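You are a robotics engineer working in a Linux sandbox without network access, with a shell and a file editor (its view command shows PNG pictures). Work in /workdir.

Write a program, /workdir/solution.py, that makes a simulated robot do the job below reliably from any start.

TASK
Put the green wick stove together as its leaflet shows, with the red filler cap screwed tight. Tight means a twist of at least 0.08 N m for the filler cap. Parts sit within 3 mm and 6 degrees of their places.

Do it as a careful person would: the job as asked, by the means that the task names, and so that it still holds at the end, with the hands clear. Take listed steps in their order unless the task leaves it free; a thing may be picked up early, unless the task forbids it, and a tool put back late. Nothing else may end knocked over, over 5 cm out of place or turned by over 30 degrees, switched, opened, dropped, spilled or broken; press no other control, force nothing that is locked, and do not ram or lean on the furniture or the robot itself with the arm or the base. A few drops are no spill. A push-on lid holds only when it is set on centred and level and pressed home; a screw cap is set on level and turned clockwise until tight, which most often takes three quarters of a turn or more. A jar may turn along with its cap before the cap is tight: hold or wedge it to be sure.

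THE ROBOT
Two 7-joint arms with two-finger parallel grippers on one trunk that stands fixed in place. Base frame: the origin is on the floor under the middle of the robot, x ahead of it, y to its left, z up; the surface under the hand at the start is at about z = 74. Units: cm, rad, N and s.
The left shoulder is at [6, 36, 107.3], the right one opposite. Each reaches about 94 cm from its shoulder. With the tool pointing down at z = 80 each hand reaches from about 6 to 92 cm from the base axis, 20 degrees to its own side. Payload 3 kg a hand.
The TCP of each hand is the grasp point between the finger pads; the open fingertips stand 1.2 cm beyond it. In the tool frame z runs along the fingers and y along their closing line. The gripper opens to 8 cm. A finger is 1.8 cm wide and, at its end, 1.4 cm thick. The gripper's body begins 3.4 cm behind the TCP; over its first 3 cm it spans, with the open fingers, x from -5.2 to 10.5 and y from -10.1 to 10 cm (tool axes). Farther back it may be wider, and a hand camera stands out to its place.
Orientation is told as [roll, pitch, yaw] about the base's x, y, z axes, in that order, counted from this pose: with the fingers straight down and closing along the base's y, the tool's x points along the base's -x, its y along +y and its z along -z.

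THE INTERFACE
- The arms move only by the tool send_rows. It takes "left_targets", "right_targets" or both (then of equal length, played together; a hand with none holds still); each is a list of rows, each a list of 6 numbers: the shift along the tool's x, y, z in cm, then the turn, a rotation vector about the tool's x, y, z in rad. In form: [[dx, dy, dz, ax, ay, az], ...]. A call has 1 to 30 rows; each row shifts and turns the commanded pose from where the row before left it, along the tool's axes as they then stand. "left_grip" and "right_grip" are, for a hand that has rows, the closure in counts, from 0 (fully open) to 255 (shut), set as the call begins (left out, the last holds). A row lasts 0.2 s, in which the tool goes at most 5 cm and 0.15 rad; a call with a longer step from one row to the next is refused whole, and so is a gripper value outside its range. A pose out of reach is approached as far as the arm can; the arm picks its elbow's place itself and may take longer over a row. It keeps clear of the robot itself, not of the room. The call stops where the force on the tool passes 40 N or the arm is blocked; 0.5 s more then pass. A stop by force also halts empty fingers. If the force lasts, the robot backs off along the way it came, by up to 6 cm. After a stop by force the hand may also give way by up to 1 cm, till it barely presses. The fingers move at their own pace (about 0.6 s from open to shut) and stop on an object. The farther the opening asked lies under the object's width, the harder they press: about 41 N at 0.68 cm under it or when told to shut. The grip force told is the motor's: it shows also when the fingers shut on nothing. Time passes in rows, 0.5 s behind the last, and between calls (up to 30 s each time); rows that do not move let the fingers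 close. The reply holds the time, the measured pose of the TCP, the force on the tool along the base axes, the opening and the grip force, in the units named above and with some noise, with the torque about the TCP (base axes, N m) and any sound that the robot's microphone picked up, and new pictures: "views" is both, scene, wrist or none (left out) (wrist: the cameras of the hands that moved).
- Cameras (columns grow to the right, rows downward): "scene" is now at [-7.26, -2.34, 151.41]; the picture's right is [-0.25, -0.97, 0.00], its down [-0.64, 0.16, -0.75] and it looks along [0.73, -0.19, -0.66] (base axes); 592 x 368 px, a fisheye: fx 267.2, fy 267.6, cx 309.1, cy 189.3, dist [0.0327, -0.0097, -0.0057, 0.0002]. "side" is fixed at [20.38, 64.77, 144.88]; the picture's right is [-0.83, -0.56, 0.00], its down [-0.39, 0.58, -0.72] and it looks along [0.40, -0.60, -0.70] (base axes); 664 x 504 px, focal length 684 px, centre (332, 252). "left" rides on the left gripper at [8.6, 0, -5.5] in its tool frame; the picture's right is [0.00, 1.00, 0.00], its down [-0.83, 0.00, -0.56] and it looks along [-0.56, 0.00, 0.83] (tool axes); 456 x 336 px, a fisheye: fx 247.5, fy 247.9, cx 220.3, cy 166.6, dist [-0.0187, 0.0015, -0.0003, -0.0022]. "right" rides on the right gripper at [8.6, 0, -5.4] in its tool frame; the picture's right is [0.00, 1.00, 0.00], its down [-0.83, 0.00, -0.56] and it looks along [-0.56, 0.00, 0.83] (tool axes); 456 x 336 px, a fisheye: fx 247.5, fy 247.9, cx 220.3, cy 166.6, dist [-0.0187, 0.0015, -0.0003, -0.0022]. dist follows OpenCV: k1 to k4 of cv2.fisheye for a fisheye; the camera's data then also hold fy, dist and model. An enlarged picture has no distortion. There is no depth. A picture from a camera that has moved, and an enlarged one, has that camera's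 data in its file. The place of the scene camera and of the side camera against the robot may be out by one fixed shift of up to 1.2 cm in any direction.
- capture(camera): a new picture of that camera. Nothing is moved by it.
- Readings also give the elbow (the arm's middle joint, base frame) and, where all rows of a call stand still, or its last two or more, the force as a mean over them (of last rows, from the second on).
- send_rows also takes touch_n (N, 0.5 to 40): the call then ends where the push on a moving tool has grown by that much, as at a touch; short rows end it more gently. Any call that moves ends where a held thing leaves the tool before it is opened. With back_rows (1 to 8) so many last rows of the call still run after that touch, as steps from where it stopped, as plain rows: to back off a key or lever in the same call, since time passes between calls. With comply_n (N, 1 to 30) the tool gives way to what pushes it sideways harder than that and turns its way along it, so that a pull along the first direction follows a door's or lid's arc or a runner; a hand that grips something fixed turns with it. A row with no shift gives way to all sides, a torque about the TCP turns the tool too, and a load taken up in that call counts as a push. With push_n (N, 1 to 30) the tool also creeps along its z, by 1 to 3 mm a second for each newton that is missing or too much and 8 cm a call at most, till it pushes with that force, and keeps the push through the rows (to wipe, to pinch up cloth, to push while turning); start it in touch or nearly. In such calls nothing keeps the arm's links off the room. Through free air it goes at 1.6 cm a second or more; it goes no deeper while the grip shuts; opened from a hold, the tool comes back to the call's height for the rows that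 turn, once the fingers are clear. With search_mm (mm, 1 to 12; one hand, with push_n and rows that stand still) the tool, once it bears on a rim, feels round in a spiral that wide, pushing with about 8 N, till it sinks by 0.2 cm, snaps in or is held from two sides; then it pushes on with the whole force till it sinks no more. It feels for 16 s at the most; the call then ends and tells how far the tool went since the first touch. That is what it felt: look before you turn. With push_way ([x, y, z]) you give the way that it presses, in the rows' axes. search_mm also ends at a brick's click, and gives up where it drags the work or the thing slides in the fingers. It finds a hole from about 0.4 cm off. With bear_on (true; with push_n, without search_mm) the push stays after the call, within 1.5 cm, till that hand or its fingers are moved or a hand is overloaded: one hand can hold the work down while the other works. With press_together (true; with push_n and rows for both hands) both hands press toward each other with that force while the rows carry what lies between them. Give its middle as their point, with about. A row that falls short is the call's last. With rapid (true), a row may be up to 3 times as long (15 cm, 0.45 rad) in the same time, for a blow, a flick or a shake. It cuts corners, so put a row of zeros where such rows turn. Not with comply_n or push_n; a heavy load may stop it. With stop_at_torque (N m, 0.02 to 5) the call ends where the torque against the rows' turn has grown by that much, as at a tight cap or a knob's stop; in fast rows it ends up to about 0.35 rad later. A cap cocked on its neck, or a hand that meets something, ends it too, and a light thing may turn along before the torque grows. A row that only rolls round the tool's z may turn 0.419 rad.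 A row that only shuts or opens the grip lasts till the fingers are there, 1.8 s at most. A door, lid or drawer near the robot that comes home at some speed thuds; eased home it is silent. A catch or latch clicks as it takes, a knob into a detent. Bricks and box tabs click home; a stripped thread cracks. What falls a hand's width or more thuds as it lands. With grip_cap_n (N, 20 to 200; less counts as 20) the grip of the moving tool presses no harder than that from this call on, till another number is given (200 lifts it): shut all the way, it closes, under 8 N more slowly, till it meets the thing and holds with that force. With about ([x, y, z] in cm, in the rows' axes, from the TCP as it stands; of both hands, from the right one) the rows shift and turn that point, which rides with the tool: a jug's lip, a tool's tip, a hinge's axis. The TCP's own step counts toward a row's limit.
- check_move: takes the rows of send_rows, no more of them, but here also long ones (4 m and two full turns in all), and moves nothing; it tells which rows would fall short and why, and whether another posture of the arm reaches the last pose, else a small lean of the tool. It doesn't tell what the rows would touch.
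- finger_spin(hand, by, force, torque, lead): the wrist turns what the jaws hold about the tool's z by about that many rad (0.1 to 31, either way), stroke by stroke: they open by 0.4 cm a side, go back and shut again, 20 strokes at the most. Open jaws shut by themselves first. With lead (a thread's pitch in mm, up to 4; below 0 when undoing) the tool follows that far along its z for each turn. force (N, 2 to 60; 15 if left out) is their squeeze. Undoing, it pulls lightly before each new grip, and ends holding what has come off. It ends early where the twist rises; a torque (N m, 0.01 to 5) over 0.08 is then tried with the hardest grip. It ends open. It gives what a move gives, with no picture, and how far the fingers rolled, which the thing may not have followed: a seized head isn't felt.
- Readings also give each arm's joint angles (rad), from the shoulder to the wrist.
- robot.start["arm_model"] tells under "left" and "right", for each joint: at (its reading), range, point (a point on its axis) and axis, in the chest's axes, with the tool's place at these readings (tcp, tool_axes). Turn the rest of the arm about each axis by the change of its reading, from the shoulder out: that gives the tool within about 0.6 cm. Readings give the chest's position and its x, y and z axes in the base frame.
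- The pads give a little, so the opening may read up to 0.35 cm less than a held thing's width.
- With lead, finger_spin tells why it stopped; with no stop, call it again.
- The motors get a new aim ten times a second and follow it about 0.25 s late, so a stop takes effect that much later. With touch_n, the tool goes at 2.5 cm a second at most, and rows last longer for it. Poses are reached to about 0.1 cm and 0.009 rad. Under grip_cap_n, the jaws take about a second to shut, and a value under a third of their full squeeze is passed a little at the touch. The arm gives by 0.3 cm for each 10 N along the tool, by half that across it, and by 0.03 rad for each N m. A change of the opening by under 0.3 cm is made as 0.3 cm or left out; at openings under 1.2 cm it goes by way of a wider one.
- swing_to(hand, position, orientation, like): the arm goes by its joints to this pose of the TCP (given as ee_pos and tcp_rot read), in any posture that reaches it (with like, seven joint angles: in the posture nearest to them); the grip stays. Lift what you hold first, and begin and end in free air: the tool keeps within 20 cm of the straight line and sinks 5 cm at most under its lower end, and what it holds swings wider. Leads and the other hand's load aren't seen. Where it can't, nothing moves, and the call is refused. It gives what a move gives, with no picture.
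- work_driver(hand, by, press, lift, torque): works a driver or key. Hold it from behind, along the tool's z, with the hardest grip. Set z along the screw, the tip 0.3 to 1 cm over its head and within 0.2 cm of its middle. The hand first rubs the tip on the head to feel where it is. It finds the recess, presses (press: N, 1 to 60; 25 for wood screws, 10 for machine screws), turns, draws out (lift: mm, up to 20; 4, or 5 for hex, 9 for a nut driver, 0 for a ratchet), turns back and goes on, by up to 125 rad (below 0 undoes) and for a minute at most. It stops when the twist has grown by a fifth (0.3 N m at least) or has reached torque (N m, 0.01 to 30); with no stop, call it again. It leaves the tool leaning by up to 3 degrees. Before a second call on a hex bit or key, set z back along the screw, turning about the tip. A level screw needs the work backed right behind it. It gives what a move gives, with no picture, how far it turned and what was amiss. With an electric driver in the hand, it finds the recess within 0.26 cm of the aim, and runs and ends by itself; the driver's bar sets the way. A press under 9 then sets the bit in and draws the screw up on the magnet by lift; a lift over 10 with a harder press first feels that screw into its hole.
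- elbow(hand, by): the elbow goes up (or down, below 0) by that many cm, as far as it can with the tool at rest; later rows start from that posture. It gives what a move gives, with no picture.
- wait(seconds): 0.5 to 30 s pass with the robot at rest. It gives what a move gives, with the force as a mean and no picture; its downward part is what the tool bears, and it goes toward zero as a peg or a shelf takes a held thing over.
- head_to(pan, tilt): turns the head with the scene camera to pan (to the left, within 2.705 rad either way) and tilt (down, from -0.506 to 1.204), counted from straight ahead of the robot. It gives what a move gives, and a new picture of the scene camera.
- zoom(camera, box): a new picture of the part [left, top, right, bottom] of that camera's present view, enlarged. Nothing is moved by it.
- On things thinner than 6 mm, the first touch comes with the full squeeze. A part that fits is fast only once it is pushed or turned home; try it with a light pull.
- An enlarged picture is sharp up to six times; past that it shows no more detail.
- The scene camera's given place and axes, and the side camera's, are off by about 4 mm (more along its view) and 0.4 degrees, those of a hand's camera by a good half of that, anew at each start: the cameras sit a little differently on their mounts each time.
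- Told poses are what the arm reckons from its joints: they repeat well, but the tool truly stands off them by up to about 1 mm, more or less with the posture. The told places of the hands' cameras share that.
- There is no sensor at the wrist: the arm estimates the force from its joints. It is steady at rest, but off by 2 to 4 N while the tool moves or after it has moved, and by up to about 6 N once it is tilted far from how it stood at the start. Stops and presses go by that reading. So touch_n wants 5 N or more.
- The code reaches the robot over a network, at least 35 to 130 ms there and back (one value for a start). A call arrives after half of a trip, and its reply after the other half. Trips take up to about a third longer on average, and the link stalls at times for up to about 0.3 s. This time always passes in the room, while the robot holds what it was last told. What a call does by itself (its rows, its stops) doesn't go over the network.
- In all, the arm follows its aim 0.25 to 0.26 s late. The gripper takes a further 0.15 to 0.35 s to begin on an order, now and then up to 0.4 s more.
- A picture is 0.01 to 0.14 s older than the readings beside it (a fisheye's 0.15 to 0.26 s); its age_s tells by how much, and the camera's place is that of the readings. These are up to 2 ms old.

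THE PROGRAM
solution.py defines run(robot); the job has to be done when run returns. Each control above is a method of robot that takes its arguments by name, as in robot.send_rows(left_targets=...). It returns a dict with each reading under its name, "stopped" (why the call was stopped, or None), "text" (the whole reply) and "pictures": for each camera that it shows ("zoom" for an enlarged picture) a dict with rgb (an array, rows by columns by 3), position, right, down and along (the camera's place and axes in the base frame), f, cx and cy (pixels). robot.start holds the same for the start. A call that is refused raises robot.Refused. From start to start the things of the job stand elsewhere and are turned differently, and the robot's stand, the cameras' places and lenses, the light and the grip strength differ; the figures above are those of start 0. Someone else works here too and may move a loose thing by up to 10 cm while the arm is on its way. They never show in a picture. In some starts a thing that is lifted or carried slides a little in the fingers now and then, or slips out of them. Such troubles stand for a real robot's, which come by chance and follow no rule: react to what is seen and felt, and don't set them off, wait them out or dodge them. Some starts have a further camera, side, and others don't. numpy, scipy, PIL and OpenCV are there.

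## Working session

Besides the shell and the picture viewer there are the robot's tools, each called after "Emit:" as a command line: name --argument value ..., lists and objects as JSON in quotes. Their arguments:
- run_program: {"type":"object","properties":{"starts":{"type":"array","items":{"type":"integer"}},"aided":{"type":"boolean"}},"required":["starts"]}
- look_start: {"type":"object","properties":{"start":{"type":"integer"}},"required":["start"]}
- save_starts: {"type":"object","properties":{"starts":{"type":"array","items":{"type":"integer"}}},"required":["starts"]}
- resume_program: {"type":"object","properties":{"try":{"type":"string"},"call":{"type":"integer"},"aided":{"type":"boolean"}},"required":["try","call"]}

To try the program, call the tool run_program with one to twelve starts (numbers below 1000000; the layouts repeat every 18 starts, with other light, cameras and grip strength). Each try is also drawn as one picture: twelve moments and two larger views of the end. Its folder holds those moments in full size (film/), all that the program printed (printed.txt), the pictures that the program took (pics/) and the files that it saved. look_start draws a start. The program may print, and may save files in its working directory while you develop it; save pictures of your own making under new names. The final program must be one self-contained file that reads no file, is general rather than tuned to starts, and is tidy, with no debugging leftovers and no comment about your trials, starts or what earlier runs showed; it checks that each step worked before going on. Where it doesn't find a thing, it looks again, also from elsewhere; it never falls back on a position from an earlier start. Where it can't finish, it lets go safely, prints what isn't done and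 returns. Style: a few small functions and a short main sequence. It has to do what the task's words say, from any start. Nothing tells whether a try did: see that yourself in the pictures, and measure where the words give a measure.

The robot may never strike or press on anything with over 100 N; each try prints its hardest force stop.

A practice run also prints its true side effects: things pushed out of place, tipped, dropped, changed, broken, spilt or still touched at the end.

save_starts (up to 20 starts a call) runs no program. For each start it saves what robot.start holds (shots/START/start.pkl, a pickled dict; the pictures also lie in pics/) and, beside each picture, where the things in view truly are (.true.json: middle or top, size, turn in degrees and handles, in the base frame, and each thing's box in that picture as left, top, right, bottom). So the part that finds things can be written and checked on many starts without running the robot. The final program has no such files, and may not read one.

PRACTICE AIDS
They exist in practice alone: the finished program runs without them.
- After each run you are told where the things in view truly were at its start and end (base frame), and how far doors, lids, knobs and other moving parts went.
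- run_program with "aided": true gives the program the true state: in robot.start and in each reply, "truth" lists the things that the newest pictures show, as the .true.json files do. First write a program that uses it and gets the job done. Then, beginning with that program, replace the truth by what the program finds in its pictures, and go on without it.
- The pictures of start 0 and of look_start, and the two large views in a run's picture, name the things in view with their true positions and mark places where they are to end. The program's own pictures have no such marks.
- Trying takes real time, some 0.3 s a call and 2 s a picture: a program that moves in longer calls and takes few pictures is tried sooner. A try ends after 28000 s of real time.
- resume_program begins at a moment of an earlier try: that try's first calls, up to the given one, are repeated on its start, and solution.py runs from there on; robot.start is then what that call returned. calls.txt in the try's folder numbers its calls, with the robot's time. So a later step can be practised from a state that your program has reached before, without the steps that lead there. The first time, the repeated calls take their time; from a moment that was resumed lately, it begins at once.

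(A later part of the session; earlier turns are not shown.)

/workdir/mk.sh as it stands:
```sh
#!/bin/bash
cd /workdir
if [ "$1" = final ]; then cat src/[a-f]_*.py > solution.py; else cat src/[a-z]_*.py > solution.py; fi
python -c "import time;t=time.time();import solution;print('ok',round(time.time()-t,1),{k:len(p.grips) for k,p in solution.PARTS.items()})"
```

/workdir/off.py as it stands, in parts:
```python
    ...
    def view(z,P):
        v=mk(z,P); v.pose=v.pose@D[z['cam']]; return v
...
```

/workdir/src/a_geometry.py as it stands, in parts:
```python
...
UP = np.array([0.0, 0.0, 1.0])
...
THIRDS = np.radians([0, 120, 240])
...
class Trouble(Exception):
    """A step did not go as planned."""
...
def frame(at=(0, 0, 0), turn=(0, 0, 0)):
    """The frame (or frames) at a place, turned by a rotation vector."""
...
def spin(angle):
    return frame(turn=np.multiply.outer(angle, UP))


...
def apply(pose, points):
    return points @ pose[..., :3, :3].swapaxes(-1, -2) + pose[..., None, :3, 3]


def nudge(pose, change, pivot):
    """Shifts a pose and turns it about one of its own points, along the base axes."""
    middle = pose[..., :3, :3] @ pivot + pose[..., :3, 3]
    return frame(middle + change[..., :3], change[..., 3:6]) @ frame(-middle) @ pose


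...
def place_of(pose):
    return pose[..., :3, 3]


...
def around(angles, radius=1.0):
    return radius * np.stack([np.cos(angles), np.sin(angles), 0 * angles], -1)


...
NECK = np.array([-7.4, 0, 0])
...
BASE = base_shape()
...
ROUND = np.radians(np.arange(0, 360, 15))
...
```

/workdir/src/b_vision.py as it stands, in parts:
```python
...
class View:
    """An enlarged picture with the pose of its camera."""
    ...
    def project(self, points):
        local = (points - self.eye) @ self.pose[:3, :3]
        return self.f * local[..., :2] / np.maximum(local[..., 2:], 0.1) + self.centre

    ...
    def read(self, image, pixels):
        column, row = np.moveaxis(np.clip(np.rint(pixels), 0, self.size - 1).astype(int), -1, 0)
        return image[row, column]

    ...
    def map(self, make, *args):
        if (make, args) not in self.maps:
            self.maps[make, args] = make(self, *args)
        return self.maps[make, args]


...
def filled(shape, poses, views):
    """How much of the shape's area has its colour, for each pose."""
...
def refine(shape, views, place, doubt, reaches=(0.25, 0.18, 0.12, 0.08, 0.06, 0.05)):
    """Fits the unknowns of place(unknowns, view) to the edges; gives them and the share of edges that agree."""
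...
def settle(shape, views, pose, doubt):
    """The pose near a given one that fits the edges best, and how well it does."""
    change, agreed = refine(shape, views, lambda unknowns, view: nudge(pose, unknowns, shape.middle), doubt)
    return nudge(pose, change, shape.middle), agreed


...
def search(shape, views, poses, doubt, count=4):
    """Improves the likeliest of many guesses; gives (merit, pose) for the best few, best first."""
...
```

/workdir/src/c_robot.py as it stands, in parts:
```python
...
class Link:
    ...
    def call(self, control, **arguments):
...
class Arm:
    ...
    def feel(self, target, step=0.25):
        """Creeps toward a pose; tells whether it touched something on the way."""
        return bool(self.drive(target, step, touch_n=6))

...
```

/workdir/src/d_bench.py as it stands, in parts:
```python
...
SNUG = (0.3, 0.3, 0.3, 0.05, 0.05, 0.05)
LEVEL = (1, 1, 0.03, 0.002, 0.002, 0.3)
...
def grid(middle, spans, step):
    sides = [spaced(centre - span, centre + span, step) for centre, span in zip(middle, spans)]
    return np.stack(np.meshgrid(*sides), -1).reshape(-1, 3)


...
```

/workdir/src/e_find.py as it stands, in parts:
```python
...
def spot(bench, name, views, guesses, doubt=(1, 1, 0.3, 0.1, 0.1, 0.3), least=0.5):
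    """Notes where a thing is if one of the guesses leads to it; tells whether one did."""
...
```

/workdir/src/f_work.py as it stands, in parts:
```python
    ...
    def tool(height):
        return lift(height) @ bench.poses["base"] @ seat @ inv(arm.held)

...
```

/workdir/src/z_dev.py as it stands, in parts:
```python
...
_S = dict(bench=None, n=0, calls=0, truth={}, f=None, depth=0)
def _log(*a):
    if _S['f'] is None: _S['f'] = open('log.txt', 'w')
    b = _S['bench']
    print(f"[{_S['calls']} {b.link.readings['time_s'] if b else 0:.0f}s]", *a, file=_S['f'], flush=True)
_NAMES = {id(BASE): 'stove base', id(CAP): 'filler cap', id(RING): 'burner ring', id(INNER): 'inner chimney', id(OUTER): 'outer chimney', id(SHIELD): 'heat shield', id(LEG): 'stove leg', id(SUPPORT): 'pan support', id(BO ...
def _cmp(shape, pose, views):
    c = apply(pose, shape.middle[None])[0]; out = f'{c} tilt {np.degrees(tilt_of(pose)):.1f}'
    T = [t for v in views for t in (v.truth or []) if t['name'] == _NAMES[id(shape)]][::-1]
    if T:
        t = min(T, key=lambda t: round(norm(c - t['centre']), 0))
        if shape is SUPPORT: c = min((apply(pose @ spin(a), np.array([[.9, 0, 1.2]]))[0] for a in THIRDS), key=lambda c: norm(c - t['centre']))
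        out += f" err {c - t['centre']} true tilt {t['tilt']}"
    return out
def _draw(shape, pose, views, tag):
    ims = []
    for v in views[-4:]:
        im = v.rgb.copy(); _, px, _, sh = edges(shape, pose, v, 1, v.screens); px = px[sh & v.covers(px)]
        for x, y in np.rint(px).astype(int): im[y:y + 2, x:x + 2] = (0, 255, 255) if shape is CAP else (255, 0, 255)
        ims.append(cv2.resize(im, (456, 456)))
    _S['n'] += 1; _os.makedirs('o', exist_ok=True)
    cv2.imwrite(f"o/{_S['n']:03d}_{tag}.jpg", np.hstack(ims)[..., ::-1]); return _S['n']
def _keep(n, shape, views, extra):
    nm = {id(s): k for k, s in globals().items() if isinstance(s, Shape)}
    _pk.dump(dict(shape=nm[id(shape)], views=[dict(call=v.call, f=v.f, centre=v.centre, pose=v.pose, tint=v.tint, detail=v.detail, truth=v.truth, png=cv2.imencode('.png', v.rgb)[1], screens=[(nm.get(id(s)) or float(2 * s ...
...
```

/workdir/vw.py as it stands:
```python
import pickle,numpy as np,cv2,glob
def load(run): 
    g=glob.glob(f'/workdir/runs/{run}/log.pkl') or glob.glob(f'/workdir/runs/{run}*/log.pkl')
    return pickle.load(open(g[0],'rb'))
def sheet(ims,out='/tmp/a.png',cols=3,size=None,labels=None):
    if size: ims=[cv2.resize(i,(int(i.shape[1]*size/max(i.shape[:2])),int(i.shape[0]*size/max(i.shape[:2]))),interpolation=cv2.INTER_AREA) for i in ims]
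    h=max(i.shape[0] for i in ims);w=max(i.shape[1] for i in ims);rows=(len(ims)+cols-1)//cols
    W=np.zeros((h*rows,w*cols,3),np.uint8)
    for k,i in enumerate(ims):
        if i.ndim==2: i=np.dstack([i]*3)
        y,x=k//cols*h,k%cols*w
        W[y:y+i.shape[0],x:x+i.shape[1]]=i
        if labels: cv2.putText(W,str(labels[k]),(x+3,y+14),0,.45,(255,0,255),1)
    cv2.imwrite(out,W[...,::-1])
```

```bash
cd /workdir && cat src/f_work.py src/z_dev.py; cat ov.py off.py
```

```text
# ---------------------------------------------------------------- planning

def free_seats(bench, name):
    """The places on the stove where a part may go."""
    seats = bench.poses["base"] @ PARTS[name].seats
    others = [bench.poses[leg] for leg in LEGS if leg in bench.mounted and leg != name]
    if name in LEGS:
        return seats[[all(norm(place_of(seat) - place_of(other)) > 3 for other in others) for seat in seats]]
    return seats


def is_seated(bench, name):
    shape, pose = shape_of(name), bench.poses[name]
    ends = np.array([0 * UP, shape.middle])
    miss = norm(apply(free_seats(bench, name), ends) - apply(pose, ends), axis=-1).max(-1).min()
    return miss < 0.35 and tilt_of(pose) < np.radians(5) and (shape is not CAP or bench.tight)


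def free_spots(bench, name, ways):
    """A few roomy places on the board to set a part down, the nearer the better."""
    shape, board = shape_of(name), bench.poses["board"]
    border = shape.cloud[:, 0].max() + 1.5 if tilt_of(ways[0]) < 0.1 else shape.radius + 1
    places = apply(board, grid((0, 0, 0), (12.25 - border, 43 - border, 0), 1.5))
    cloud = bench.cloud(place_of(board), 80, but=(name,))
    room = cKDTree(cloud[cloud[:, 2] > BOARD_TOP + 0.2, :2]).query(places[:, :2])[0] - border
    merit = np.minimum(room, 7) - 0.08 * norm(places - bench.middle(name), axis=1) - 0.3 * np.maximum(places[:, 0] - 68, 0)
    return [frame(place_of(spot)) @ way for spot in distinct(BASE, frame(places[room > 0]), merit[room > 0], 12)[::2] for way in ways]


def goals(bench, name):
    """Where to take a part, by preference: its seat, upright on the board, or lying with its top toward the robot."""
    shape = shape_of(name)
    yield free_seats(bench, name)[:1], True
    if shape is not LEG:
        yield free_spots(bench, name, [np.eye(4)]), False
    lying = [way for way in rests(shape) if abs(way[2, 2]) < 0.1 and way[0, 2] < -0.8]
    if lying and tilt_of(bench.poses[name]) > 0.8:
        yield free_spots(bench, name, lying[::2]), False


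def plan(bench, name):
    """Chooses an arm, a grip and a goal; gives the arm, the tool's pose on the part, the goal and whether it is the seat."""
    part, pose = PARTS[name], bench.poses[name]
    if part.turns is ROUND:
        level = np.arctan2(pose[2, 1], pose[2, 0])
        pose = bench.poses[name] = pose @ spin(level)
    first = bench.nearest_arm(bench.middle(name))
    picks = pose @ spin(part.turns)[:, None] @ part.grips
    depth = place_of(part.grips)[:, 2] - place_of(part.grips)[0, 2]
    pick_costs = {}
    for places, final in goals(bench, name):
        for arm in (first, bench.arms[first is bench.arms[0]]):
            if arm not in pick_costs:
                pick_costs[arm] = bench.cost(arm, picks, part.approach, 10.0, but=(name,)) + np.maximum(depth, 0)
                if tilt_of(pose) > 0.1:
                    pick_costs[arm] += 4 * np.abs(picks[..., 2, 1])
            usable = np.isfinite(pick_costs[arm].min(0)) & (tilt_of(part.grips @ DOWN) < (part.steepest if final else 4))
            options = []
            for goal in places if usable.any() else ():
                rise = max(part.stages[0], 17.0 * (name in LEGS)) + 3 if final else 8.0
                sets = goal @ spin(part.turns)[:, None] @ part.grips[usable]
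                costs = bench.cost(arm, sets, part.release, rise, but=(name,))
                eyes = place_of(sets @ arm.mount).reshape(-1, 3)
                costs += 3 * bench.hidden(name, apply(goal, around(ROUND, part.shape.cloud[:, 0].max()) + 2.5 * UP), eyes).reshape(costs.shape)
                for k, grip in enumerate(np.nonzero(usable)[0]):
                    for a in np.argsort(pick_costs[arm][:, grip])[:2]:
                        for b in np.argsort(costs[:, k])[:2]:
                            options.append((pick_costs[arm][a, grip] + costs[b, k], picks[a, grip], sets[b, k], rise))
            for cost, start, end, rise in sorted(options, key=lambda option: option[0])[:25]:
                if np.isfinite(cost):
                    if norm(place_of(arm.pose) - place_of(start)) > 35:
                        bench.visit(arm, name)
                    if arm.can_pass([lift(10.0) @ start, start, lift(10.0) @ start, lift(rise) @ end, end]):
                        grip = inv(pose) @ start
                        return arm, grip, end @ inv(grip), final
    raise Trouble(f"there is no way to take the {name}")


# ---------------------------------------------------------------- handling

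def same_turn(name, pose, like):
    turns = PARTS[name].turns
    return respin(pose, like, np.radians(np.arange(0, 360, 0.1)) if turns is ROUND else turns)


def confirm(bench, arm, name, views):
    """Takes a further view of a part that is about to be gripped, to see that it has stayed put."""
    shape, pose = shape_of(name), bench.poses[name]
    view = bench.look(arm, name)
    found, agreed = settle(shape, [view], pose, SNUG)
    if agreed + 0.3 * filled(shape, found, [view]) < 0.5 or norm(place_of(found) - place_of(pose)) > 0.6:
        raise Trouble(f"the {name} is no longer where it was")
    bench.poses[name] = settle(shape, [*views, view], pose, SNUG)[0]


def examine(bench, arm):
    """Measures how the held part sits in the fingers."""
    name, part = arm.holding, PARTS[arm.holding]
    if abs(arm.reading("opening") - part.width) < max(0.5 * min(part.width, 1), 0.2):
        view = bench.look(arm, name, arm.pose @ arm.held, 2.0)
        down = UP @ arm.pose[:3, :3] * -1
        slides = frame(np.outer(np.arange(-0.6, 3.1, 0.3), down))[:, None] @ pitch(np.arange(-0.3, 0.31, 0.05))
        guesses = arm.pose @ frame(grid((0, 0, 0), (0.6, 0, 0), 0.3))[:, None, None] @ slides @ arm.held
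        merit, pose = search(part.shape, [view], guesses.reshape(-1, 4, 4), SNUG, 3)[0]
        if merit > 0.5:
            arm.held = same_turn(name, inv(arm.pose) @ pose, arm.held)
            bench.poses[name] = arm.pose @ arm.held
            return
    raise Trouble(f"the {name} is not in the fingers as it should be")


def pick(bench, arm, name, grip, views):
    part = PARTS[name]
    top = apply(bench.poses[name], part.shape.cloud)[:, 2].max()
    tool = bench.poses[name] @ grip
    bench.travel(arm, lift(top + 4.0 - tool[2, 3]) @ tool)
    arm.grip(part.approach)
    confirm(bench, arm, name, views)
    tool = bench.poses[name] @ grip
    arm.move(frame((*place_of(tool)[:2], arm.pose[2, 3])) @ frame(-place_of(tool)) @ tool)
    if arm.feel(tool, 0.4) and arm.pose[2, 3] > tool[2, 3] + 0.3:
        raise Trouble(f"the hand touched something on its way to the {name}")
    confirm(bench, arm, name, views)
    arm.grip(0)
    arm.holding, arm.held = name, inv(arm.pose) @ bench.poses[name]
    arm.move(lift(4.5) @ arm.pose, 1.0)
    examine(bench, arm)


def let_go(bench, arm):
    """Opens the fingers a little and draws them up clear of what they held."""
    name = arm.holding
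    bench.poses[name] = arm.pose @ arm.held
    arm.grip(max(PARTS[name].release, arm.reading("opening")))
    arm.holding = None
    top = apply(bench.poses[name], shape_of(name).cloud)[:, 2].max()
    arm.move(lift(max(top + 3.5 - arm.pose[2, 3], 2)) @ arm.pose, 1.0)
    arm.grip(8)


def set_down(bench, arm, goal):
    bench.travel(arm, lift(3.0) @ goal @ inv(arm.held))
    examine(bench, arm)
    arm.move(lift(1.5) @ goal @ inv(arm.held))
    arm.feel(lift(-0.7) @ goal @ inv(arm.held), 0.2)
    let_go(bench, arm)


def track_base(bench, arm):
    view = bench.look(arm, "base", margin=1.0)
    pose, agreed = settle(BASE, [view], bench.poses["base"], (0.3, 0.3, 0.03, 0.002, 0.002, 0.03))
    if agreed < 0.4:
        raise Trouble("the base is not where it was")
    bench.shift_base(pose)


def screw_tight(bench, arm):
    for _ in range(5):
        text = bench.link.call("finger_spin", hand=arm.side, by=6.3, force=20, torque=0.15, lead=3)["text"]
        if "torque asked for" in text:
            bench.tight = True
            return
    raise Trouble("the filler cap does not get tight")


def insert(bench, arm, goal):
    """Lines the held part up over its seat and lowers it by touch, trying again where it catches."""
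    name, part = arm.holding, PARTS[arm.holding]
    seat = inv(bench.poses["base"]) @ goal
    sink = 1.0 if part.shape is CAP else 0.0

    def tool(height):
        return lift(height) @ bench.poses["base"] @ seat @ inv(arm.held)

    bench.travel(arm, tool(part.stages[0] + 1.5))
    for _ in range(4):
        for height, lower in zip(part.stages, (*part.stages[1:], sink - 0.6)):
            examine(bench, arm)
            track_base(bench, arm)
            arm.move(tool(height), 0.5)
            arm.move(tool(height), 0.5)
            if arm.feel(tool(lower)):
                break
        examine(bench, arm)
        above = (inv(bench.poses["base"] @ seat) @ bench.poses[name])[2, 3]
        if above < sink + 0.3:
            if part.shape is CAP:
                screw_tight(bench, arm)
                arm.held = inv(arm.pose) @ bench.poses["base"] @ seat
            return let_go(bench, arm)
        arm.move(lift(part.stages[0] - above) @ arm.pose, 1.0)
    raise Trouble(f"the {name} does not go into its seat")


def recover(bench):
    """Gets the hands clear after a mishap, setting down whatever they still hold."""
    for arm in bench.arms:
        name = arm.holding
        if name and arm.reading("opening") > 0.4 * PARTS[name].width:
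            arm.drive(lift(6.0) @ arm.pose, 1.0)
            spot = free_spots(bench, name, [np.eye(4)])[0]
            goal = same_turn(name, spot, arm.pose @ arm.held)
            bench.travel(arm, lift(4.0) @ goal @ inv(arm.held))
            arm.feel(lift(-1.0) @ goal @ inv(arm.held))
            let_go(bench, arm)
        elif name:
            bench.poses[name] = arm.pose @ arm.held
            bench.poses[name][2, 3] = BOARD_TOP
            arm.holding = None
        if arm.pose[2, 3] < 100:
            arm.drive(lift(6.0) @ arm.pose, 1.0)
        arm.grip(8)


def install(bench, name):
    """Brings one part to its seat; tells whether it is seen to sit there."""
    for _ in range(8):
        try:
            views = locate(bench, name)
            if is_seated(bench, name):
                bench.mounted.append(name)
                return True
            arm, grip, goal, final = plan(bench, name)
            pick(bench, arm, name, grip, views)
            (insert if final else set_down)(bench, arm, goal)
        except Trouble as trouble:
            print(f"{name}: {trouble}")
            recover(bench)
    return False


def run(robot):
    bench = Bench(robot)
    try:
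        find_base(bench)
        survey(bench)
        for name in ORDER:
            if not install(bench, name):
                break
        for arm in bench.arms:
            bench.travel(arm, arm.rest)
    except Trouble as trouble:
        print(trouble)
    missing = [name for name in ORDER if name not in bench.mounted]
    print("Not done: " + ", ".join(missing) if missing else "The stove is assembled.")


# DEV
import time as _t, pickle as _pk, os as _os, traceback as _tb
np.set_printoptions(precision=2, suppress=True, linewidth=200)
_S = dict(bench=None, n=0, calls=0, truth={}, f=None, depth=0)
def _log(*a):
    if _S['f'] is None: _S['f'] = open('log.txt', 'w')
    b = _S['bench']
    print(f"[{_S['calls']} {b.link.readings['time_s'] if b else 0:.0f}s]", *a, file=_S['f'], flush=True)
_NAMES = {id(BASE): 'stove base', id(CAP): 'filler cap', id(RING): 'burner ring', id(INNER): 'inner chimney', id(OUTER): 'outer chimney', id(SHIELD): 'heat shield', id(LEG): 'stove leg', id(SUPPORT): 'pan support', id(BOARD): 'stove parts board', id(LEAFLET): 'stove leaflet'}
def _cmp(shape, pose, views):
    c = apply(pose, shape.middle[None])[0]; out = f'{c} tilt {np.degrees(tilt_of(pose)):.1f}'
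    T = [t for v in views for t in (v.truth or []) if t['name'] == _NAMES[id(shape)]][::-1]
    if T:
        t = min(T, key=lambda t: round(norm(c - t['centre']), 0))
        if shape is SUPPORT: c = min((apply(pose @ spin(a), np.array([[.9, 0, 1.2]]))[0] for a in THIRDS), key=lambda c: norm(c - t['centre']))
        out += f" err {c - t['centre']} true tilt {t['tilt']}"
    return out
def _draw(shape, pose, views, tag):
    ims = []
    for v in views[-4:]:
        im = v.rgb.copy(); _, px, _, sh = edges(shape, pose, v, 1, v.screens); px = px[sh & v.covers(px)]
        for x, y in np.rint(px).astype(int): im[y:y + 2, x:x + 2] = (0, 255, 255) if shape is CAP else (255, 0, 255)
        ims.append(cv2.resize(im, (456, 456)))
    _S['n'] += 1; _os.makedirs('o', exist_ok=True)
    cv2.imwrite(f"o/{_S['n']:03d}_{tag}.jpg", np.hstack(ims)[..., ::-1]); return _S['n']
def _keep(n, shape, views, extra):
    nm = {id(s): k for k, s in globals().items() if isinstance(s, Shape)}
    _pk.dump(dict(shape=nm[id(shape)], views=[dict(call=v.call, f=v.f, centre=v.centre, pose=v.pose, tint=v.tint, detail=v.detail, truth=v.truth, png=cv2.imencode('.png', v.rgb)[1], screens=[(nm.get(id(s)) or float(2 * s.blocks[0][1][1]), p) for s, p in v.screens]) for v in views], **extra), open(f'o/{n:03d}.pkl', 'wb'))
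_call = Link.call
def call(self, control, **k):
    r = _call(self, control, **k); _S['calls'] += 1; _S['last'] = r
    if r.get('stopped'): _log('   stop', control, str(r['stopped'])[:110], [r.get(h + '_force') for h in ('left', 'right') if h + '_targets' in k])
    if control == 'check_move' and ('fall short' in r['text'] or not _S.get('cm')): _S['cm'] = 1; _log('   check', r['text'][-260:].replace('\n', ' | '))
    if control == 'finger_spin': _log('   spin', ' | '.join(l for l in r['text'].split('\n') if not any(w in l for w in ('joint', 'elbow', 'chest', 'head', 'time_s', 'right_' if k['hand'] == 'left' else 'left_'))))
    elif 'sound' in r['text'].lower() or 'heard' in r['text'].lower(): _log('   sound', [l for l in r['text'].split('\n') if 'sound' in l.lower() or 'heard' in l.lower()])
    return r
Link.call = call
_vi = View.__init__
def vi(self, picture, *a):
    _vi(self, picture, *a); self.rgb = picture['rgb']; self.truth = _S['last'].get('truth'); self.call = _S['calls']
View.__init__ = vi
_search, _settle, _refine = search, settle, refine
def search(shape, views, poses, doubt, count=4):
    t = _t.process_time(); _S['depth'] += 1; r = _search(shape, views, poses, doubt, count); _S['depth'] -= 1
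    who = _tb.extract_stack()[-2].name; n = _draw(shape, r[0][1], views, who)
    if who != 'spot' or len(views) < 3: _keep(n, shape, views, dict(who=who, pose=r[0][1], merit=r[0][0], doubt=doubt, poses=poses.astype(np.float32) if len(poses) < 3000 else None))
    _log(f'  #{n} {who} {_NAMES[id(shape)]} merit', ' '.join(f'{m:.2f}' for m, _ in r[:2]), _cmp(shape, r[0][1], views), f'{_t.process_time() - t:.1f}cpu')
    return r
def settle(shape, views, pose, doubt):
    r = _settle(shape, views, pose, doubt)
    if not _S['depth']:
        who = _tb.extract_stack()[-2].name; n = _draw(shape, r[0], views[-1:], who) if len(views) == 1 else 0
        if n: _keep(n, shape, views, dict(who=who, pose=r[0], merit=r[1], doubt=doubt, start=pose))
        _log(f'  #{n} {who} {_NAMES[id(shape)]} agreed {r[1]:.2f} moved', place_of(r[0]) - place_of(pose), _cmp(shape, r[0], views[-1:]))
    return r
def _wrap(name, after=None):
    f = globals()[name]
    def g(*a, **k):
        t = _t.process_time(); r = f(*a, **k)
        _log(name, *(after(a, r) if after else ()), f'{_t.process_time() - t:.1f}cpu'); return r
    globals()[name] = g
def _ang(arm, p):
    l, w, h = arm.angles(p); return f'{place_of(p)} lean {np.degrees(norm(l)):.0f} heading {np.degrees(h):.0f} wound {w:.1f}'
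_wrap('calibrate', lambda a, r: (a[1].name, place_of(a[1].error), np.degrees(turn_of(a[1].error)), a[1].tint, place_of(r), np.degrees(turn_of(r)[2]).round(2)))
_wrap('plan', lambda a, r: (a[1], r[0].side, 'final' if r[3] else 'spot', 'grip', place_of(r[1]), np.degrees(tilt_of(r[1] @ DOWN)).round(), 'pick', _ang(r[0], a[0].poses[a[1]] @ r[1]), 'place', _ang(r[0], r[2] @ r[1])))
_wrap('examine', lambda a, r: ('foot in tool', place_of(a[1].held), 'axis', a[1].held[:3, 2], 'opening', a[1].reading('opening')))
_wrap('is_seated', lambda a, r: (a[1], r, place_of(inv(a[0].poses['base']) @ a[0].poses[a[1]])))
_wrap('let_go'); _wrap('recover'); _wrap('survey')
_bi = Bench.__init__
def bi(self, robot): _bi(self, robot); _S['bench'] = self
Bench.__init__ = bi
_ti = Trouble.__init__
def ti(self, *a): _ti(self, *a); _log('TROUBLE', *a)
Trouble.__init__ = ti
_run = run
def run(robot):
    try: _run(robot)
    except Exception: _log('CRASH', _tb.format_exc()); print('CRASH')
    _log('END', _S['bench'].mounted, f'{_t.process_time():.0f}cpu')
import sys,glob,cv2,numpy as np
d=sys.argv[1]; ims=[]
for n in sys.argv[2:]:
    f=glob.glob(f'/workdir/runs/{d}/o/{int(n):03d}_*.jpg')[0]; im=cv2.imread(f)
    for k in range(0,im.shape[1],456):
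        t=im[:,k:k+456].copy(); cv2.putText(t,f.split('/')[-1][:-4],(3,14),0,.5,(0,255,255),1); ims.append(t)
c=min(4,len(ims)); ims+=[0*ims[0]]*(-len(ims)%c)
W=np.vstack([np.hstack(ims[k:k+c]) for k in range(0,len(ims),c)])
if len(ims)>4: W=cv2.resize(W,None,fx=.8,fy=.8,interpolation=cv2.INTER_AREA)
cv2.imwrite('/tmp/a.png',W)
import sys,glob,time,pickle,numpy as np,cv2
from vw import load,sheet
np.set_printoptions(precision=2,suppress=True,linewidth=200)
for f in sorted(glob.glob('/workdir/src/[ab]_*.py')): exec(compile(open(f).read(),f,'exec'))
STARTS=[1,4,5,6,7,8,9,10,11,13,16,17]
SH={'stove base':BASE,'filler cap':CAP,'burner ring':RING,'inner chimney':INNER,'outer chimney':OUTER,'heat shield':SHIELD,'stove leg':LEG,'pan support':SUPPORT}
def campose(z):
    T=np.eye(4); U,_,V=np.linalg.svd(np.array([z['right'],z['down'],z['along']]).T); T[:3,:3]=U@V; T[:3,3]=z['position']; return T
def mk(z,P=None):
    v=View(z,campose(z),np.zeros(3)); v.rgb=z['rgb']; v.z=z
    if P is None:
        d=v.pose[:3,:3]@np.r_[(v.size/2-v.centre)/v.f,1]; P=v.eye+d*(77-v.eye[2])/d[2]
    v.detail=v.scale(np.array(P)); return v
def show(v,items,k=1):
    im=cv2.resize(v.rgb,None,fx=k,fy=k,interpolation=cv2.INTER_CUBIC)
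    for it in items:
        _,px,_,sh=edges(it[0],it[1],v,1,v.screens)
        for u in px[sh]:
            x,y=np.round((u+.5)*k-.5).astype(int)
            if 0<=x<im.shape[1] and 0<=y<im.shape[0]: im[y:y+1+(k>1),x:x+1+(k>1)]=it[2] if len(it)>2 else (255,0,255)
    return im
def tpose(t):
    s=SH[t['name']]; c=np.array(t['centre'],float); y=np.radians(t['yaw'])
    if t['name']=='stove base': return frame([c[0],c[1],74.9],UP*(y+np.pi/2))
    if t['name']=='pan support':
        R=spin(y+np.pi/2); w=apply(R,s.cloud); m=(w.max(0)+w.min(0))/2
        return frame(c-R[:3,:3]@np.array([.9,0,1.2]))@R
    if t['tilt']>60: return frame(c)@spin(y+np.pi/2)@pitch(np.pi/2)@frame(-s.middle)
    return frame(c-s.middle)
def alltruth(L):
    T={}
    for z in L:
        for t in z['truth'] or []:
            k=t['name']+(str(round(t['centre'][1])) if t['name']=='stove leg' else '')
            T.setdefault(k,t)
    return T
def rests(shape):
    o=[np.eye(4)]
    if shape is SUPPORT: o=[spin(a) for a in np.radians(np.arange(0,120,12))]
    if shape is BASE: o=[spin(a) for a in np.radians(np.arange(0,360,10))]
    if shape in (INNER,OUTER,SHIELD,CAP): o+=[spin(a)@pitch(np.pi/2) for a in np.radians(np.arange(0,360 if shape in(INNER,CAP) else 180,15))]
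    o=np.array(o)@frame(-shape.middle)
    return lift(-apply(o,shape.cloud)[...,2].min(-1))@o
def guesses(shape,lo,hi,board,step=.8):
    g=np.stack(np.meshgrid(spaced(lo[0],hi[0],step),spaced(lo[1],hi[1],step),[TABLE]),-1).reshape(-1,3)
    g[:,2]+=.9*(np.abs(apply(inv(board),g)[:,:2])<[12.25,43]).all(1)
    return (frame(g)[:,None]@rests(shape)).reshape(-1,4,4)
def err(pose,t):
    s=SH[t['name']]; c=apply(pose,s.middle[None])[0]
    if s is SUPPORT: c=apply(pose,np.array([[.9,0,1.2]]))[0]; c=min((apply(pose@spin(a),np.array([[.9,0,1.2]]))[0] for a in THIRDS),key=lambda c:norm(c-t['centre']))
    return c-t['centre'],np.degrees(tilt_of(pose))-t['tilt']
def calib(V,B,doubt=(.2,.2,.2,.005,.005,.005)):
    def place(x,v): return v.pose@inv(frame(x[:,6:9],x[:,9:]))@inv(v.pose)@nudge(B,x[:,:6],BASE.middle)
    x,q=refine(BASE,V,place,[2,2,.03,.002,.002,.2,*doubt],(.5,.35,.25,.18,.12,.08,.06,.05))
    return nudge(B,x[:6],BASE.middle),frame(x[6:9],x[9:]),q,x
def calibrated(s):
    L=load(f'010_start{s}'); T=alltruth(L); B=tpose(T['stove base']); D={}; info=[]
    for h in ('left','right'):
        V=[mk(z,B[:3,3]+5*UP) for z in L if z['cam']==h and z['tag']=='stove base']
        B2,D[h],q,x=calib(V,B); info.append((h,q,x,V,B2))
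    def view(z,P):
        v=mk(z,P); v.pose=v.pose@D[z['cam']]; return v
    return L,T,B,view,info,D
```

```bash
cd /workdir && cat runs/011_start3/log.txt | cut -c1-220 | head -70; python ov.py 011_start3 1 2 3 4
```

```text
[6 8s]   #1 find_base stove base merit 0.83 0.35 [61.15 -1.42 79.28] tilt 0.1 err [ 0.35 -0.52 -0.02] true tilt 0 0.9cpu
[12 14s]   #2 find_base stove base merit 0.66 0.35 [61.1  -1.5  79.28] tilt 0.2 err [ 0.3  -0.6  -0.02] true tilt 0 0.7cpu
[24 33s]   #3 find_base stove base merit 0.59 0.19 [60.71 -0.92 79.25] tilt 0.1 err [-0.09 -0.02 -0.05] true tilt 0 1.5cpu
[24 33s] calibrate right [-0.05  0.01 -0.2 ] [-0.1  -0.1  -0.04] [ 0.02 -0.  ] [60.76 -0.91 74.85] -122.01 0.1cpu
[38 59s]   #4 find_base stove base merit 0.44 [60.75 -0.65 79.25] tilt 0.0 err [-0.05  0.25 -0.05] true tilt 0 0.8cpu
[38 59s] calibrate left [0.21 0.14 0.35] [ 0.01  0.14 -0.04] [0.01 0.02] [60.86 -0.9  74.85] -122.14 0.1cpu
[38 59s] calibrate scene [-0.36  0.11  1.15] [ 0.06 -0.11 -0.04] [ 0.02 -0.04] [60.86 -0.9  74.85] -122.14 0.0cpu
[47 71s]   #5 spot stove parts board merit 0.27 0.16 [54.87 -9.51 76.3 ] tilt 0.1 1.6cpu
[53 77s]   #6 spot stove leaflet merit 0.63 0.40 [91.86 13.67 87.25] tilt 0.0 0.4cpu
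[53 77s]   #7 spot heat shield merit 1.10 0.48 [ 69.07 -29.23  80.59] tilt 0.1 err [-0.53  0.27  0.49] true tilt 0 2.7cpu
[53 77s]   #8 spot stove leg merit 0.11 0.05 [54.38 17.32 82.37] tilt 0.6 err [ 2.58 43.92 -0.13] true tilt 0 0.2cpu
[53 77s]   #9 spot stove leg merit 0.91 0.86 [79.88 25.75 74.69] tilt 87.9 err [28.08 52.35 -7.81] true tilt 0 2.6cpu
[53 77s]   #10 spot stove leg merit 0.11 0.03 [51.72 24.85 82.52] tilt 0.3 err [-0.08 51.45  0.02] true tilt 0 0.2cpu
[53 77s]   #11 spot stove leg merit 0.95 0.92 [81.25 18.89 74.42] tilt 92.2 err [29.45 45.49 -8.08] true tilt 0 2.6cpu
[53 77s]   #12 spot stove leg merit 0.24 [50.5  28.03 82.26] tilt 0.1 err [-1.3  54.63 -0.24] true tilt 0 0.1cpu
[53 77s]   #13 spot stove leg merit 0.95 0.94 [80.86 19.78 74.62] tilt 92.3 err [29.06 46.38 -7.88] true tilt 0 2.5cpu
[53 77s]   #14 spot outer chimney merit 0.77 0.62 [ 56.97 -38.26  79.76] tilt 0.1 err [-0.23  0.14  0.26] true tilt 0 2.5cpu
[53 77s]   #15 spot inner chimney merit 1.11 0.80 [ 49.66 -17.56  79.29] tilt 0.7 err [-0.14  0.04  0.19] true tilt 0 2.7cpu
[53 77s]   #16 spot burner ring merit 0.97 0.93 [56.59 15.68 76.36] tilt 4.6 err [-0.31 -0.02  0.26] true tilt 0 1.8cpu
[53 77s]   #17 spot pan support merit 0.82 0.32 [59.39 37.37 75.96] tilt 0.3 err [ 0.15  0.1  -0.14] true tilt 0 4.3cpu
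[53 77s]   #18 spot filler cap merit 1.20 1.16 [67.2  15.1  74.97] tilt 1.2 err [ 0.8   0.2  -0.73] true tilt 0 2.6cpu
[53 77s] survey 27.4cpu
[61 114s]   #19 inspect filler cap merit 1.10 [66.44 14.87 75.77] tilt 0.6 err [ 0.04 -0.03  0.07] true tilt 0 0.4cpu
[61 114s] is_seated filler cap False [-16.32  -3.65   0.07] 0.0cpu
[62 114s]    check every row is in reach
[62 114s] plan filler cap left final grip [-0.   0.   1.8] 0.0 pick [66.44 14.88 76.72] lean 1 heading -132 wound -1.2 place [64.79  5.37 81.65] lean 0 heading -92 wound -0.3 0.9cpu
[67 121s]   #20 confirm filler cap agreed 0.91 moved [-0.09 -0.04 -0.03] [66.38 14.84 75.74] tilt 1.0 err [-0.02 -0.06  0.04] true tilt 0
[67 121s]   #0 confirm filler cap agreed 0.85 moved [-0.02  0.01  0.02] [66.43 14.88 75.79] tilt 0.2 err [ 0.03 -0.02  0.09] true tilt 0
[71 126s]   #21 confirm filler cap agreed 0.86 moved [-0.07 -0.06 -0.06] [66.39 14.83 75.73] tilt 1.5 err [-0.01 -0.07  0.03] true tilt 0
[71 126s]   #0 confirm filler cap agreed 0.83 moved [ 0.   -0.01 -0.03] [66.44 14.87 75.77] tilt 0.6 err [ 0.04 -0.03  0.07] true tilt 0
[75 130s]   #22 examine filler cap merit 0.90 0.51 [66.33 14.64 80.11] tilt 2.6 err [-0.07 -0.16 -0.09] true tilt 0 0.2cpu
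[75 130s] examine foot in tool [-0.35  0.05  1.98] axis [ 0.04  0.01 -1.  ] opening 2.82 0.2cpu
[80 136s]   #23 examine filler cap merit 0.98 0.59 [64.76  5.37 84.89] tilt 2.7 err [-0.04 -0.03 -0.01] true tilt 2 0.3cpu
[80 136s] examine foot in tool [-0.21  0.04  1.93] axis [-0.01 -0.02 -1.  ] opening 2.82 0.3cpu
[82 137s]   #24 track_base stove base agreed 0.56 moved [-0.03 -0.03  0.01] [60.82 -0.94 79.26] tilt 0.0 err [ 0.02 -0.04 -0.04] true tilt 0
[87 143s]   #25 examine filler cap merit 1.00 0.65 [64.73  5.34 81.09] tilt 2.9 err [ 0.03 -0.06 -0.01] true tilt 1 0.3cpu
[87 143s] examine foot in tool [-0.24  0.02  1.94] axis [ 0.02  0.03 -1.  ] opening 2.82 0.4cpu
[88 173s]    spin left_ee_pos: [64.78, 5.65, 82.2] | left_tcp_rot: [-0.019, 0.002, -1.618] | left_force: [2.8, 0.1, -0.1] | left_mean force: [2.74, -0.11, 0.05] | left_moment: [-0.26, 0.14, 0.07] | left_opening: 4.4 | le
[89 203s]    spin left_ee_pos: [64.86, 5.74, 82.28] | left_tcp_rot: [-0.023, -0.002, -1.644] | left_force: [0.3, 0.9, 0.9] | left_mean force: [0.13, 0.9, 1.42] | left_moment: [0.02, 0.04, 0.15] | left_opening: 4.36 | lef
[90 233s]    spin left_ee_pos: [65.05, 5.76, 82.47] | left_tcp_rot: [-0.023, -0.004, -1.662] | left_force: [-0.9, -0.8, -1.5] | left_mean force: [-0.82, -0.76, -1.43] | left_moment: [-0.13, -0.05, 0.16] | left_opening: 4
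[91 263s]    spin left_ee_pos: [65.2, 5.86, 82.48] | left_tcp_rot: [-0.028, -0.001, -1.689] | left_force: [0.8, 1.0, -0.5] | left_mean force: [0.93, 0.98, 0.03] | left_moment: [-0.07, 0.14, 0.22] | left_opening: 4.2 | le
[92 293s]    spin left_ee_pos: [65.3, 5.84, 82.49] | left_tcp_rot: [-0.024, 0.0, -1.716] | left_force: [-0.9, 0.1, -0.1] | left_mean force: [-0.99, 0.29, 0.11] | left_moment: [0.12, -0.1, 0.13] | left_opening: 4.2 | left
[92 293s] TROUBLE the filler cap does not get tight
[99 307s] let_go 0.0cpu
[102 311s] recover 0.1cpu
[110 320s]   #26 inspect filler cap merit 0.12 0.00 [41.13  7.17 74.58] tilt 13.9 err [-24.07   1.77  -6.12] true tilt 4 0.4cpu
[110 320s]   #27 inspect filler cap merit 0.32 0.21 [39.55  5.67 76.76] tilt 73.8 err [-25.65   0.27  -3.94] true tilt 4 0.4cpu
[114 323s]   #28 spot filler cap merit 0.53 0.40 [33.89 -5.98 75.27] tilt 93.6 err [-31.31 -11.38  -5.43] true tilt 4 0.4cpu
[124 339s]   #29 inspect filler cap merit 0.29 0.21 [37.46 -6.5  74.73] tilt 110.7 err [-27.74 -11.9   -5.97] true tilt 4 0.4cpu
[124 339s]   #30 inspect filler cap merit 0.35 0.31 [31.86 -4.78 74.62] tilt 82.9 err [-33.34 -10.18  -6.08] true tilt 4 0.3cpu
[128 343s]   #31 spot filler cap merit 0.43 0.41 [ 36.73 -25.83  75.48] tilt 93.1 err [-28.47 -31.23  -5.22] true tilt 4 0.5cpu
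[143 357s]   #32 spot stove leaflet merit 0.59 0.52 [92.11 14.   87.24] tilt 0.1 0.3cpu
[143 357s]   #33 spot heat shield merit 1.04 0.51 [ 69.02 -29.21  80.62] tilt 0.1 err [-0.58  0.29  0.52] true tilt 0 2.3cpu
[143 357s]   #34 spot stove leg merit 0.12 0.08 [54.3  17.28 82.31] tilt 0.3 err [ 2.5  43.88 -0.19] true tilt 0 0.2cpu
[143 357s]   #35 spot stove leg merit 0.90 0.90 [ 45.53 -52.8   74.74] tilt 92.0 err [ -5.87 -14.6   -7.76] true tilt 0 2.1cpu
[143 357s]   #36 spot stove leg merit 0.12 0.03 [51.64 24.79 82.46] tilt 0.7 err [-0.16 51.39 -0.04] true tilt 0 0.1cpu
[143 357s]   #37 spot stove leg merit 0.93 0.90 [ 47.66 -54.13  74.83] tilt 94.8 err [ -3.74 -15.93  -7.67] true tilt 0 2.1cpu
[143 357s]   #38 spot stove leg merit 0.17 [50.31 28.23 82.45] tilt 1.0 err [-1.49 54.83 -0.05] true tilt 0 0.1cpu
[143 357s]   #39 spot stove leg merit 0.99 0.95 [ 40.62 -49.85  74.42] tilt 90.8 err [-10.78 -11.65  -8.08] true tilt 0 2.0cpu
[143 357s]   #40 spot outer chimney merit 0.79 0.62 [ 57.23 -38.38  79.55] tilt 0.5 err [0.03 0.02 0.05] true tilt 0 2.2cpu
[143 357s]   #41 spot inner chimney merit 1.13 0.80 [ 49.99 -17.67  78.87] tilt 0.4 err [ 0.29 -0.07 -0.23] true tilt 0 2.5cpu
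[143 357s]   #42 spot burner ring merit 1.02 [57.51 15.9  75.49] tilt 0.5 err [ 0.61  0.2  -0.61] true tilt 0 0.9cpu
[143 357s]   #43 spot pan support merit 0.79 0.37 [59.34 37.35 75.97] tilt 0.4 err [ 0.11  0.08 -0.13] true tilt 0 3.1cpu
[143 357s]   #44 spot filler cap merit 1.14 1.02 [71.52  6.02 74.89] tilt 8.0 err [ 6.32  0.62 -5.81] true tilt 4 2.2cpu
[143 357s] survey 20.5cpu
[152 391s]   #45 inspect filler cap merit 0.21 [71.95  4.9  74.38] tilt 16.0 err [ 6.75 -0.5  -6.32] true tilt 4 0.4cpu
[152 391s]   #46 inspect filler cap merit 0.23 0.23 [71.66  4.94 75.1 ] tilt 40.1 err [ 6.46 -0.46 -5.6 ] true tilt 4 0.4cpu
[158 400s]   #47 spot filler cap merit 0.42 0.42 [ 37.22 -60.87  75.19] tilt 17.4 err [-27.98 -66.27  -5.51] true tilt 4 0.3cpu
[162 405s]   #48 spot filler cap merit 0.31 0.28 [ 78.19 -60.46  75.29] tilt 98.6 err [ 12.99 -65.86  -5.41] true tilt 4 0.3cpu
[166 409s]   #49 spot filler cap merit 0.67 0.63 [ 38.59 -37.18  75.19] tilt 94.0 err [-26.61 -42.58  -5.51] true tilt 4 0.4cpu
```

View /tmp/a.png

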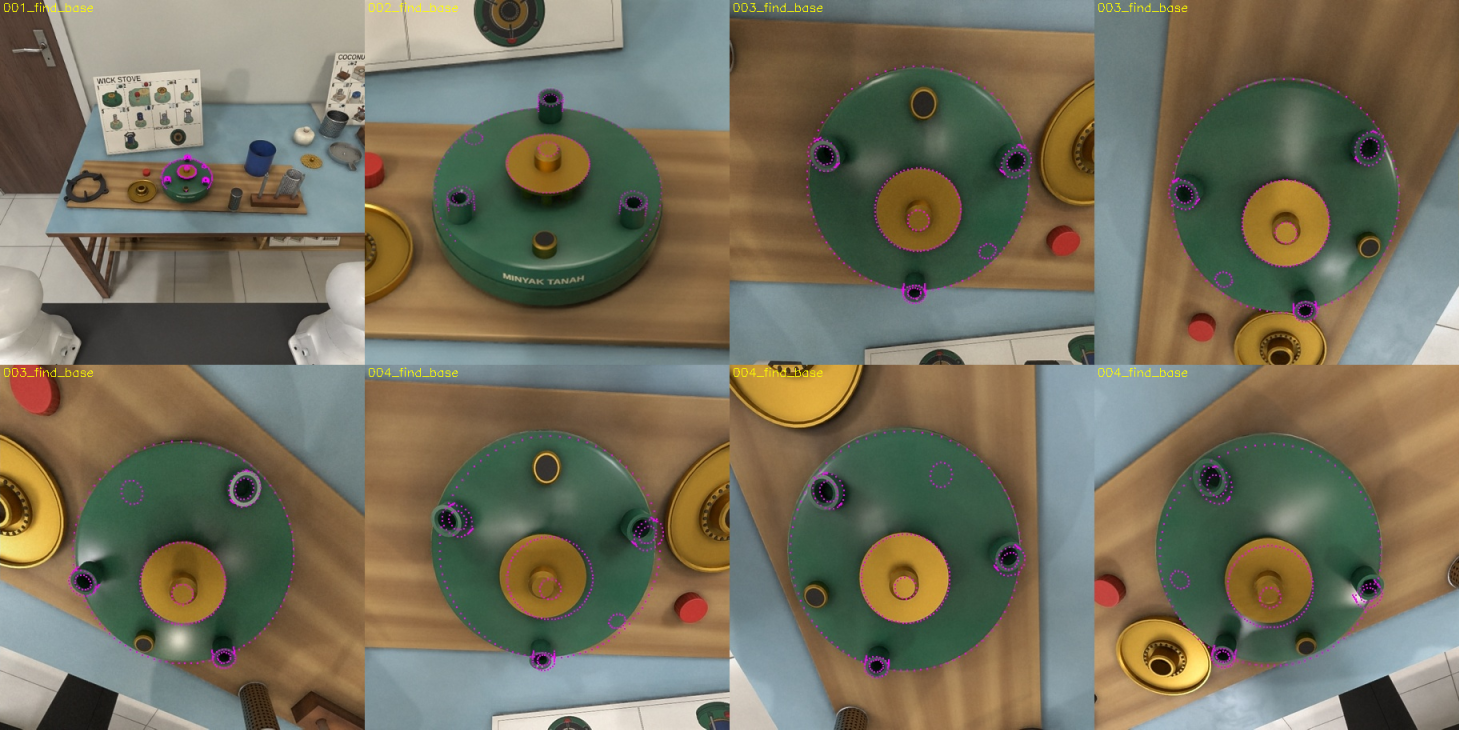

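```bash
cd /workdir && python - <<'EOF'
import re
def sub(f, a, b, n=1):
    s = open(f).read(); assert s.count(a) >= 1, (f, a); open(f, 'w').write(s.replace(a, b) if n == 0 else s.replace(a, b, n))
open('ed.py','w').write('''def sub(f, a, b, n=1):
    f = '/workdir/src/' + {'a':'a_geometry','b':'b_vision','c':'c_robot','d':'d_bench','e':'e_find','f':'f_work','z':'z_dev'}[f] + '.py'
    s = open(f).read(); assert s.count(a) >= 1, (f, a); assert n == 0 or s.count(a) == 1, ('many', f, a); open(f, 'w').write(s.replace(a, b))
''')
EOF
python - <<'EOF'
from ed import sub
sub('b', '''    return sorted(((agreed + 0.3 * filled(shape, pose, views), pose) for pose, agreed in fits), key=lambda fit: -fit[0])
''', '''    return sorted(fits, key=lambda fit: -fit[0])
''')
sub('b', '''    """The pose near a given one that fits the edges best, and how well it does."""
    change, agreed = refine(shape, views, lambda unknowns, view: nudge(pose, unknowns, shape.middle), doubt)
    return nudge(pose, change, shape.middle), agreed
''', '''    """Gives (merit, pose) for the pose near a given one that fits the edges best."""
    change, agreed = refine(shape, views, lambda unknowns, view: nudge(pose, unknowns, shape.middle), doubt)
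    pose = nudge(pose, change, shape.middle)
    fill = filled(shape, pose, views)
    return agreed * min(0.4 + 2 * fill, 1) + 0.3 * fill, pose
''')
sub('d', 'LEVEL = (1, 1, 0.03, 0.002, 0.002, 0.3)', 'LEVEL = (1, 1, 0.005, 0.001, 0.001, 0.3)')
sub('e', '''def find_base(bench):''', '''def neck_side(pose, views):
    """Of the three turns of the base at which its sockets fit, the one at which the neck does."""
    options = pose @ spin(THIRDS)
    mouths = apply(options, NECK + around(ROUND, 0.6) + 6 * UP)
    return options[np.argmin(sum(view.read(view.map(View.colour, "green"), view.project(mouths)).mean(-1) for view in views))]


def find_base(bench):''')
sub('e', '''    bench.poses["base"] = pose
    for arm in bench.arms[::-1]:''', '''    bench.poses["base"] = neck_side(pose, close)
    for arm in bench.arms[::-1]:''')
sub('e', '''        bench.poses["base"] = search(BASE, views, frame(grid((0, 0, 0), (3, 3, 0), 0.5)) @ bench.poses["base"], LEVEL)[0][1]
''', '''        guesses = frame(grid((0, 0, 0), (3, 3, 0), 0.5)) @ bench.poses["base"]
        bench.poses["base"] = neck_side(search(BASE, views, guesses, LEVEL)[0][1], views)
''')
sub('e', '''    seen = bench.poses["base"] @ inv(pose)
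''', '')
sub('e', '''            if spot(bench, name, tiles, frame(grid(hole, (0.6, 0.6, 0), 0.3)), (0.3, 0.3, 0.1, 0.01, 0.01, 0.01)):
                continue
        spot(bench''', '''            spot(bench, name, tiles, frame(grid(hole, (0.6, 0.6, 0), 0.3)), (0.3, 0.3, 0.1, 0.01, 0.01, 0.01), 0.3)
        else:
            spot(bench''')
sub('f', '''    found, agreed = settle(shape, [view], pose, SNUG)
    if agreed + 0.3 * filled(shape, found, [view]) < 0.5 or''', '''    merit, found = settle(shape, [view], pose, SNUG)
    if merit < 0.5 or''')
sub('f', 'settle(shape, [*views, view], pose, SNUG)[0]', 'settle(shape, [*views, view], pose, SNUG)[1]')
sub('f', '''    pose, agreed = settle(BASE, [view], bench.poses["base"], (0.3, 0.3, 0.03, 0.002, 0.002, 0.03))
    if agreed < 0.4:''', '''    merit, pose = settle(BASE, [view], bench.poses["base"], (0.3, 0.3, 0.005, 0.001, 0.001, 0.03))
    if merit < 0.45:''')
sub('f', '''    for _ in range(5):
        text = bench.link.call("finger_spin", hand=arm.side, by=6.3, force=20, torque=0.15, lead=3)["text"]
        if "torque asked for" in text:
            bench.tight = True
            return
    raise Trouble("the filler cap does not get tight")
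''', '''    """Turns the cap until the twist rises, and notes whether it did."""
    for _ in range(4):
        text = bench.link.call("finger_spin", hand=arm.side, by=6.3, force=20, torque=0.15, lead=3)["text"]
        bench.tight = "torque asked for" in text
        if bench.tight:
            break
''')
sub('f', '''            if arm.feel(tool(lower)):
                break
''', '''            touched = arm.feel(tool(lower))
            if touched:
                break
''')
sub('f', 'if above < sink + 0.3:', 'if touched and above < sink + 0.3:')
sub('z', '''n = _draw(shape, r[0], views[-1:], who) if len(views) == 1 else 0
        if n: _keep(n, shape, views, dict(who=who, pose=r[0], merit=r[1], doubt=doubt, start=pose))
        _log(f'  #{n} {who} {_NAMES[id(shape)]} agreed {r[1]:.2f} moved', place_of(r[0]) - place_of(pose), _cmp(shape, r[0], views[-1:]))''',
'''n = _draw(shape, r[1], views[-1:], who) if len(views) == 1 else 0
        if n: _keep(n, shape, views, dict(who=who, pose=r[1], merit=r[0], doubt=doubt, start=pose))
        if n: _log(f'  #{n} {who} {_NAMES[id(shape)]} merit {r[0]:.2f} moved', place_of(r[1]) - place_of(pose), _cmp(shape, r[1], views[-1:]))''')
sub('z', """' | '.join(l for l in r['text'].split('\\n') if not any(w in l for w in ('joint', 'elbow', 'chest', 'head', 'time_s', 'right_' if k['hand'] == 'left' else 'left_'))))""",
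 """r[k['hand'] + '_ee_pos'], r[k['hand'] + '_force'], ' | '.join(l for l in r['text'].split('\\n') if not l.startswith(('left_', 'right_', 'chest', 'head', 'time_s'))))""")
sub('z', "    if control == 'check_move' and ('fall short' in r['text'] or not _S.get('cm')): _S['cm'] = 1; _log(", "    if control == 'check_move' and 'fall short' in r['text']: _log(")
EOF
./mk.sh; grep -n "spin" runs/011_start3/log.txt | head -1 | cut -c200-900
```

```text
ok 0.7 {'filler cap': 39, 'burner ring': 15, 'inner chimney': 35, 'outer chimney': 33, 'heat shield': 54, 'pan support': 26, 'first leg': 18, 'second leg': 18, 'third leg': 18}
| left_opening: 4.4 | left_finger_force: 0.2 | fingers rolled: 6.301 | strokes: 4
```

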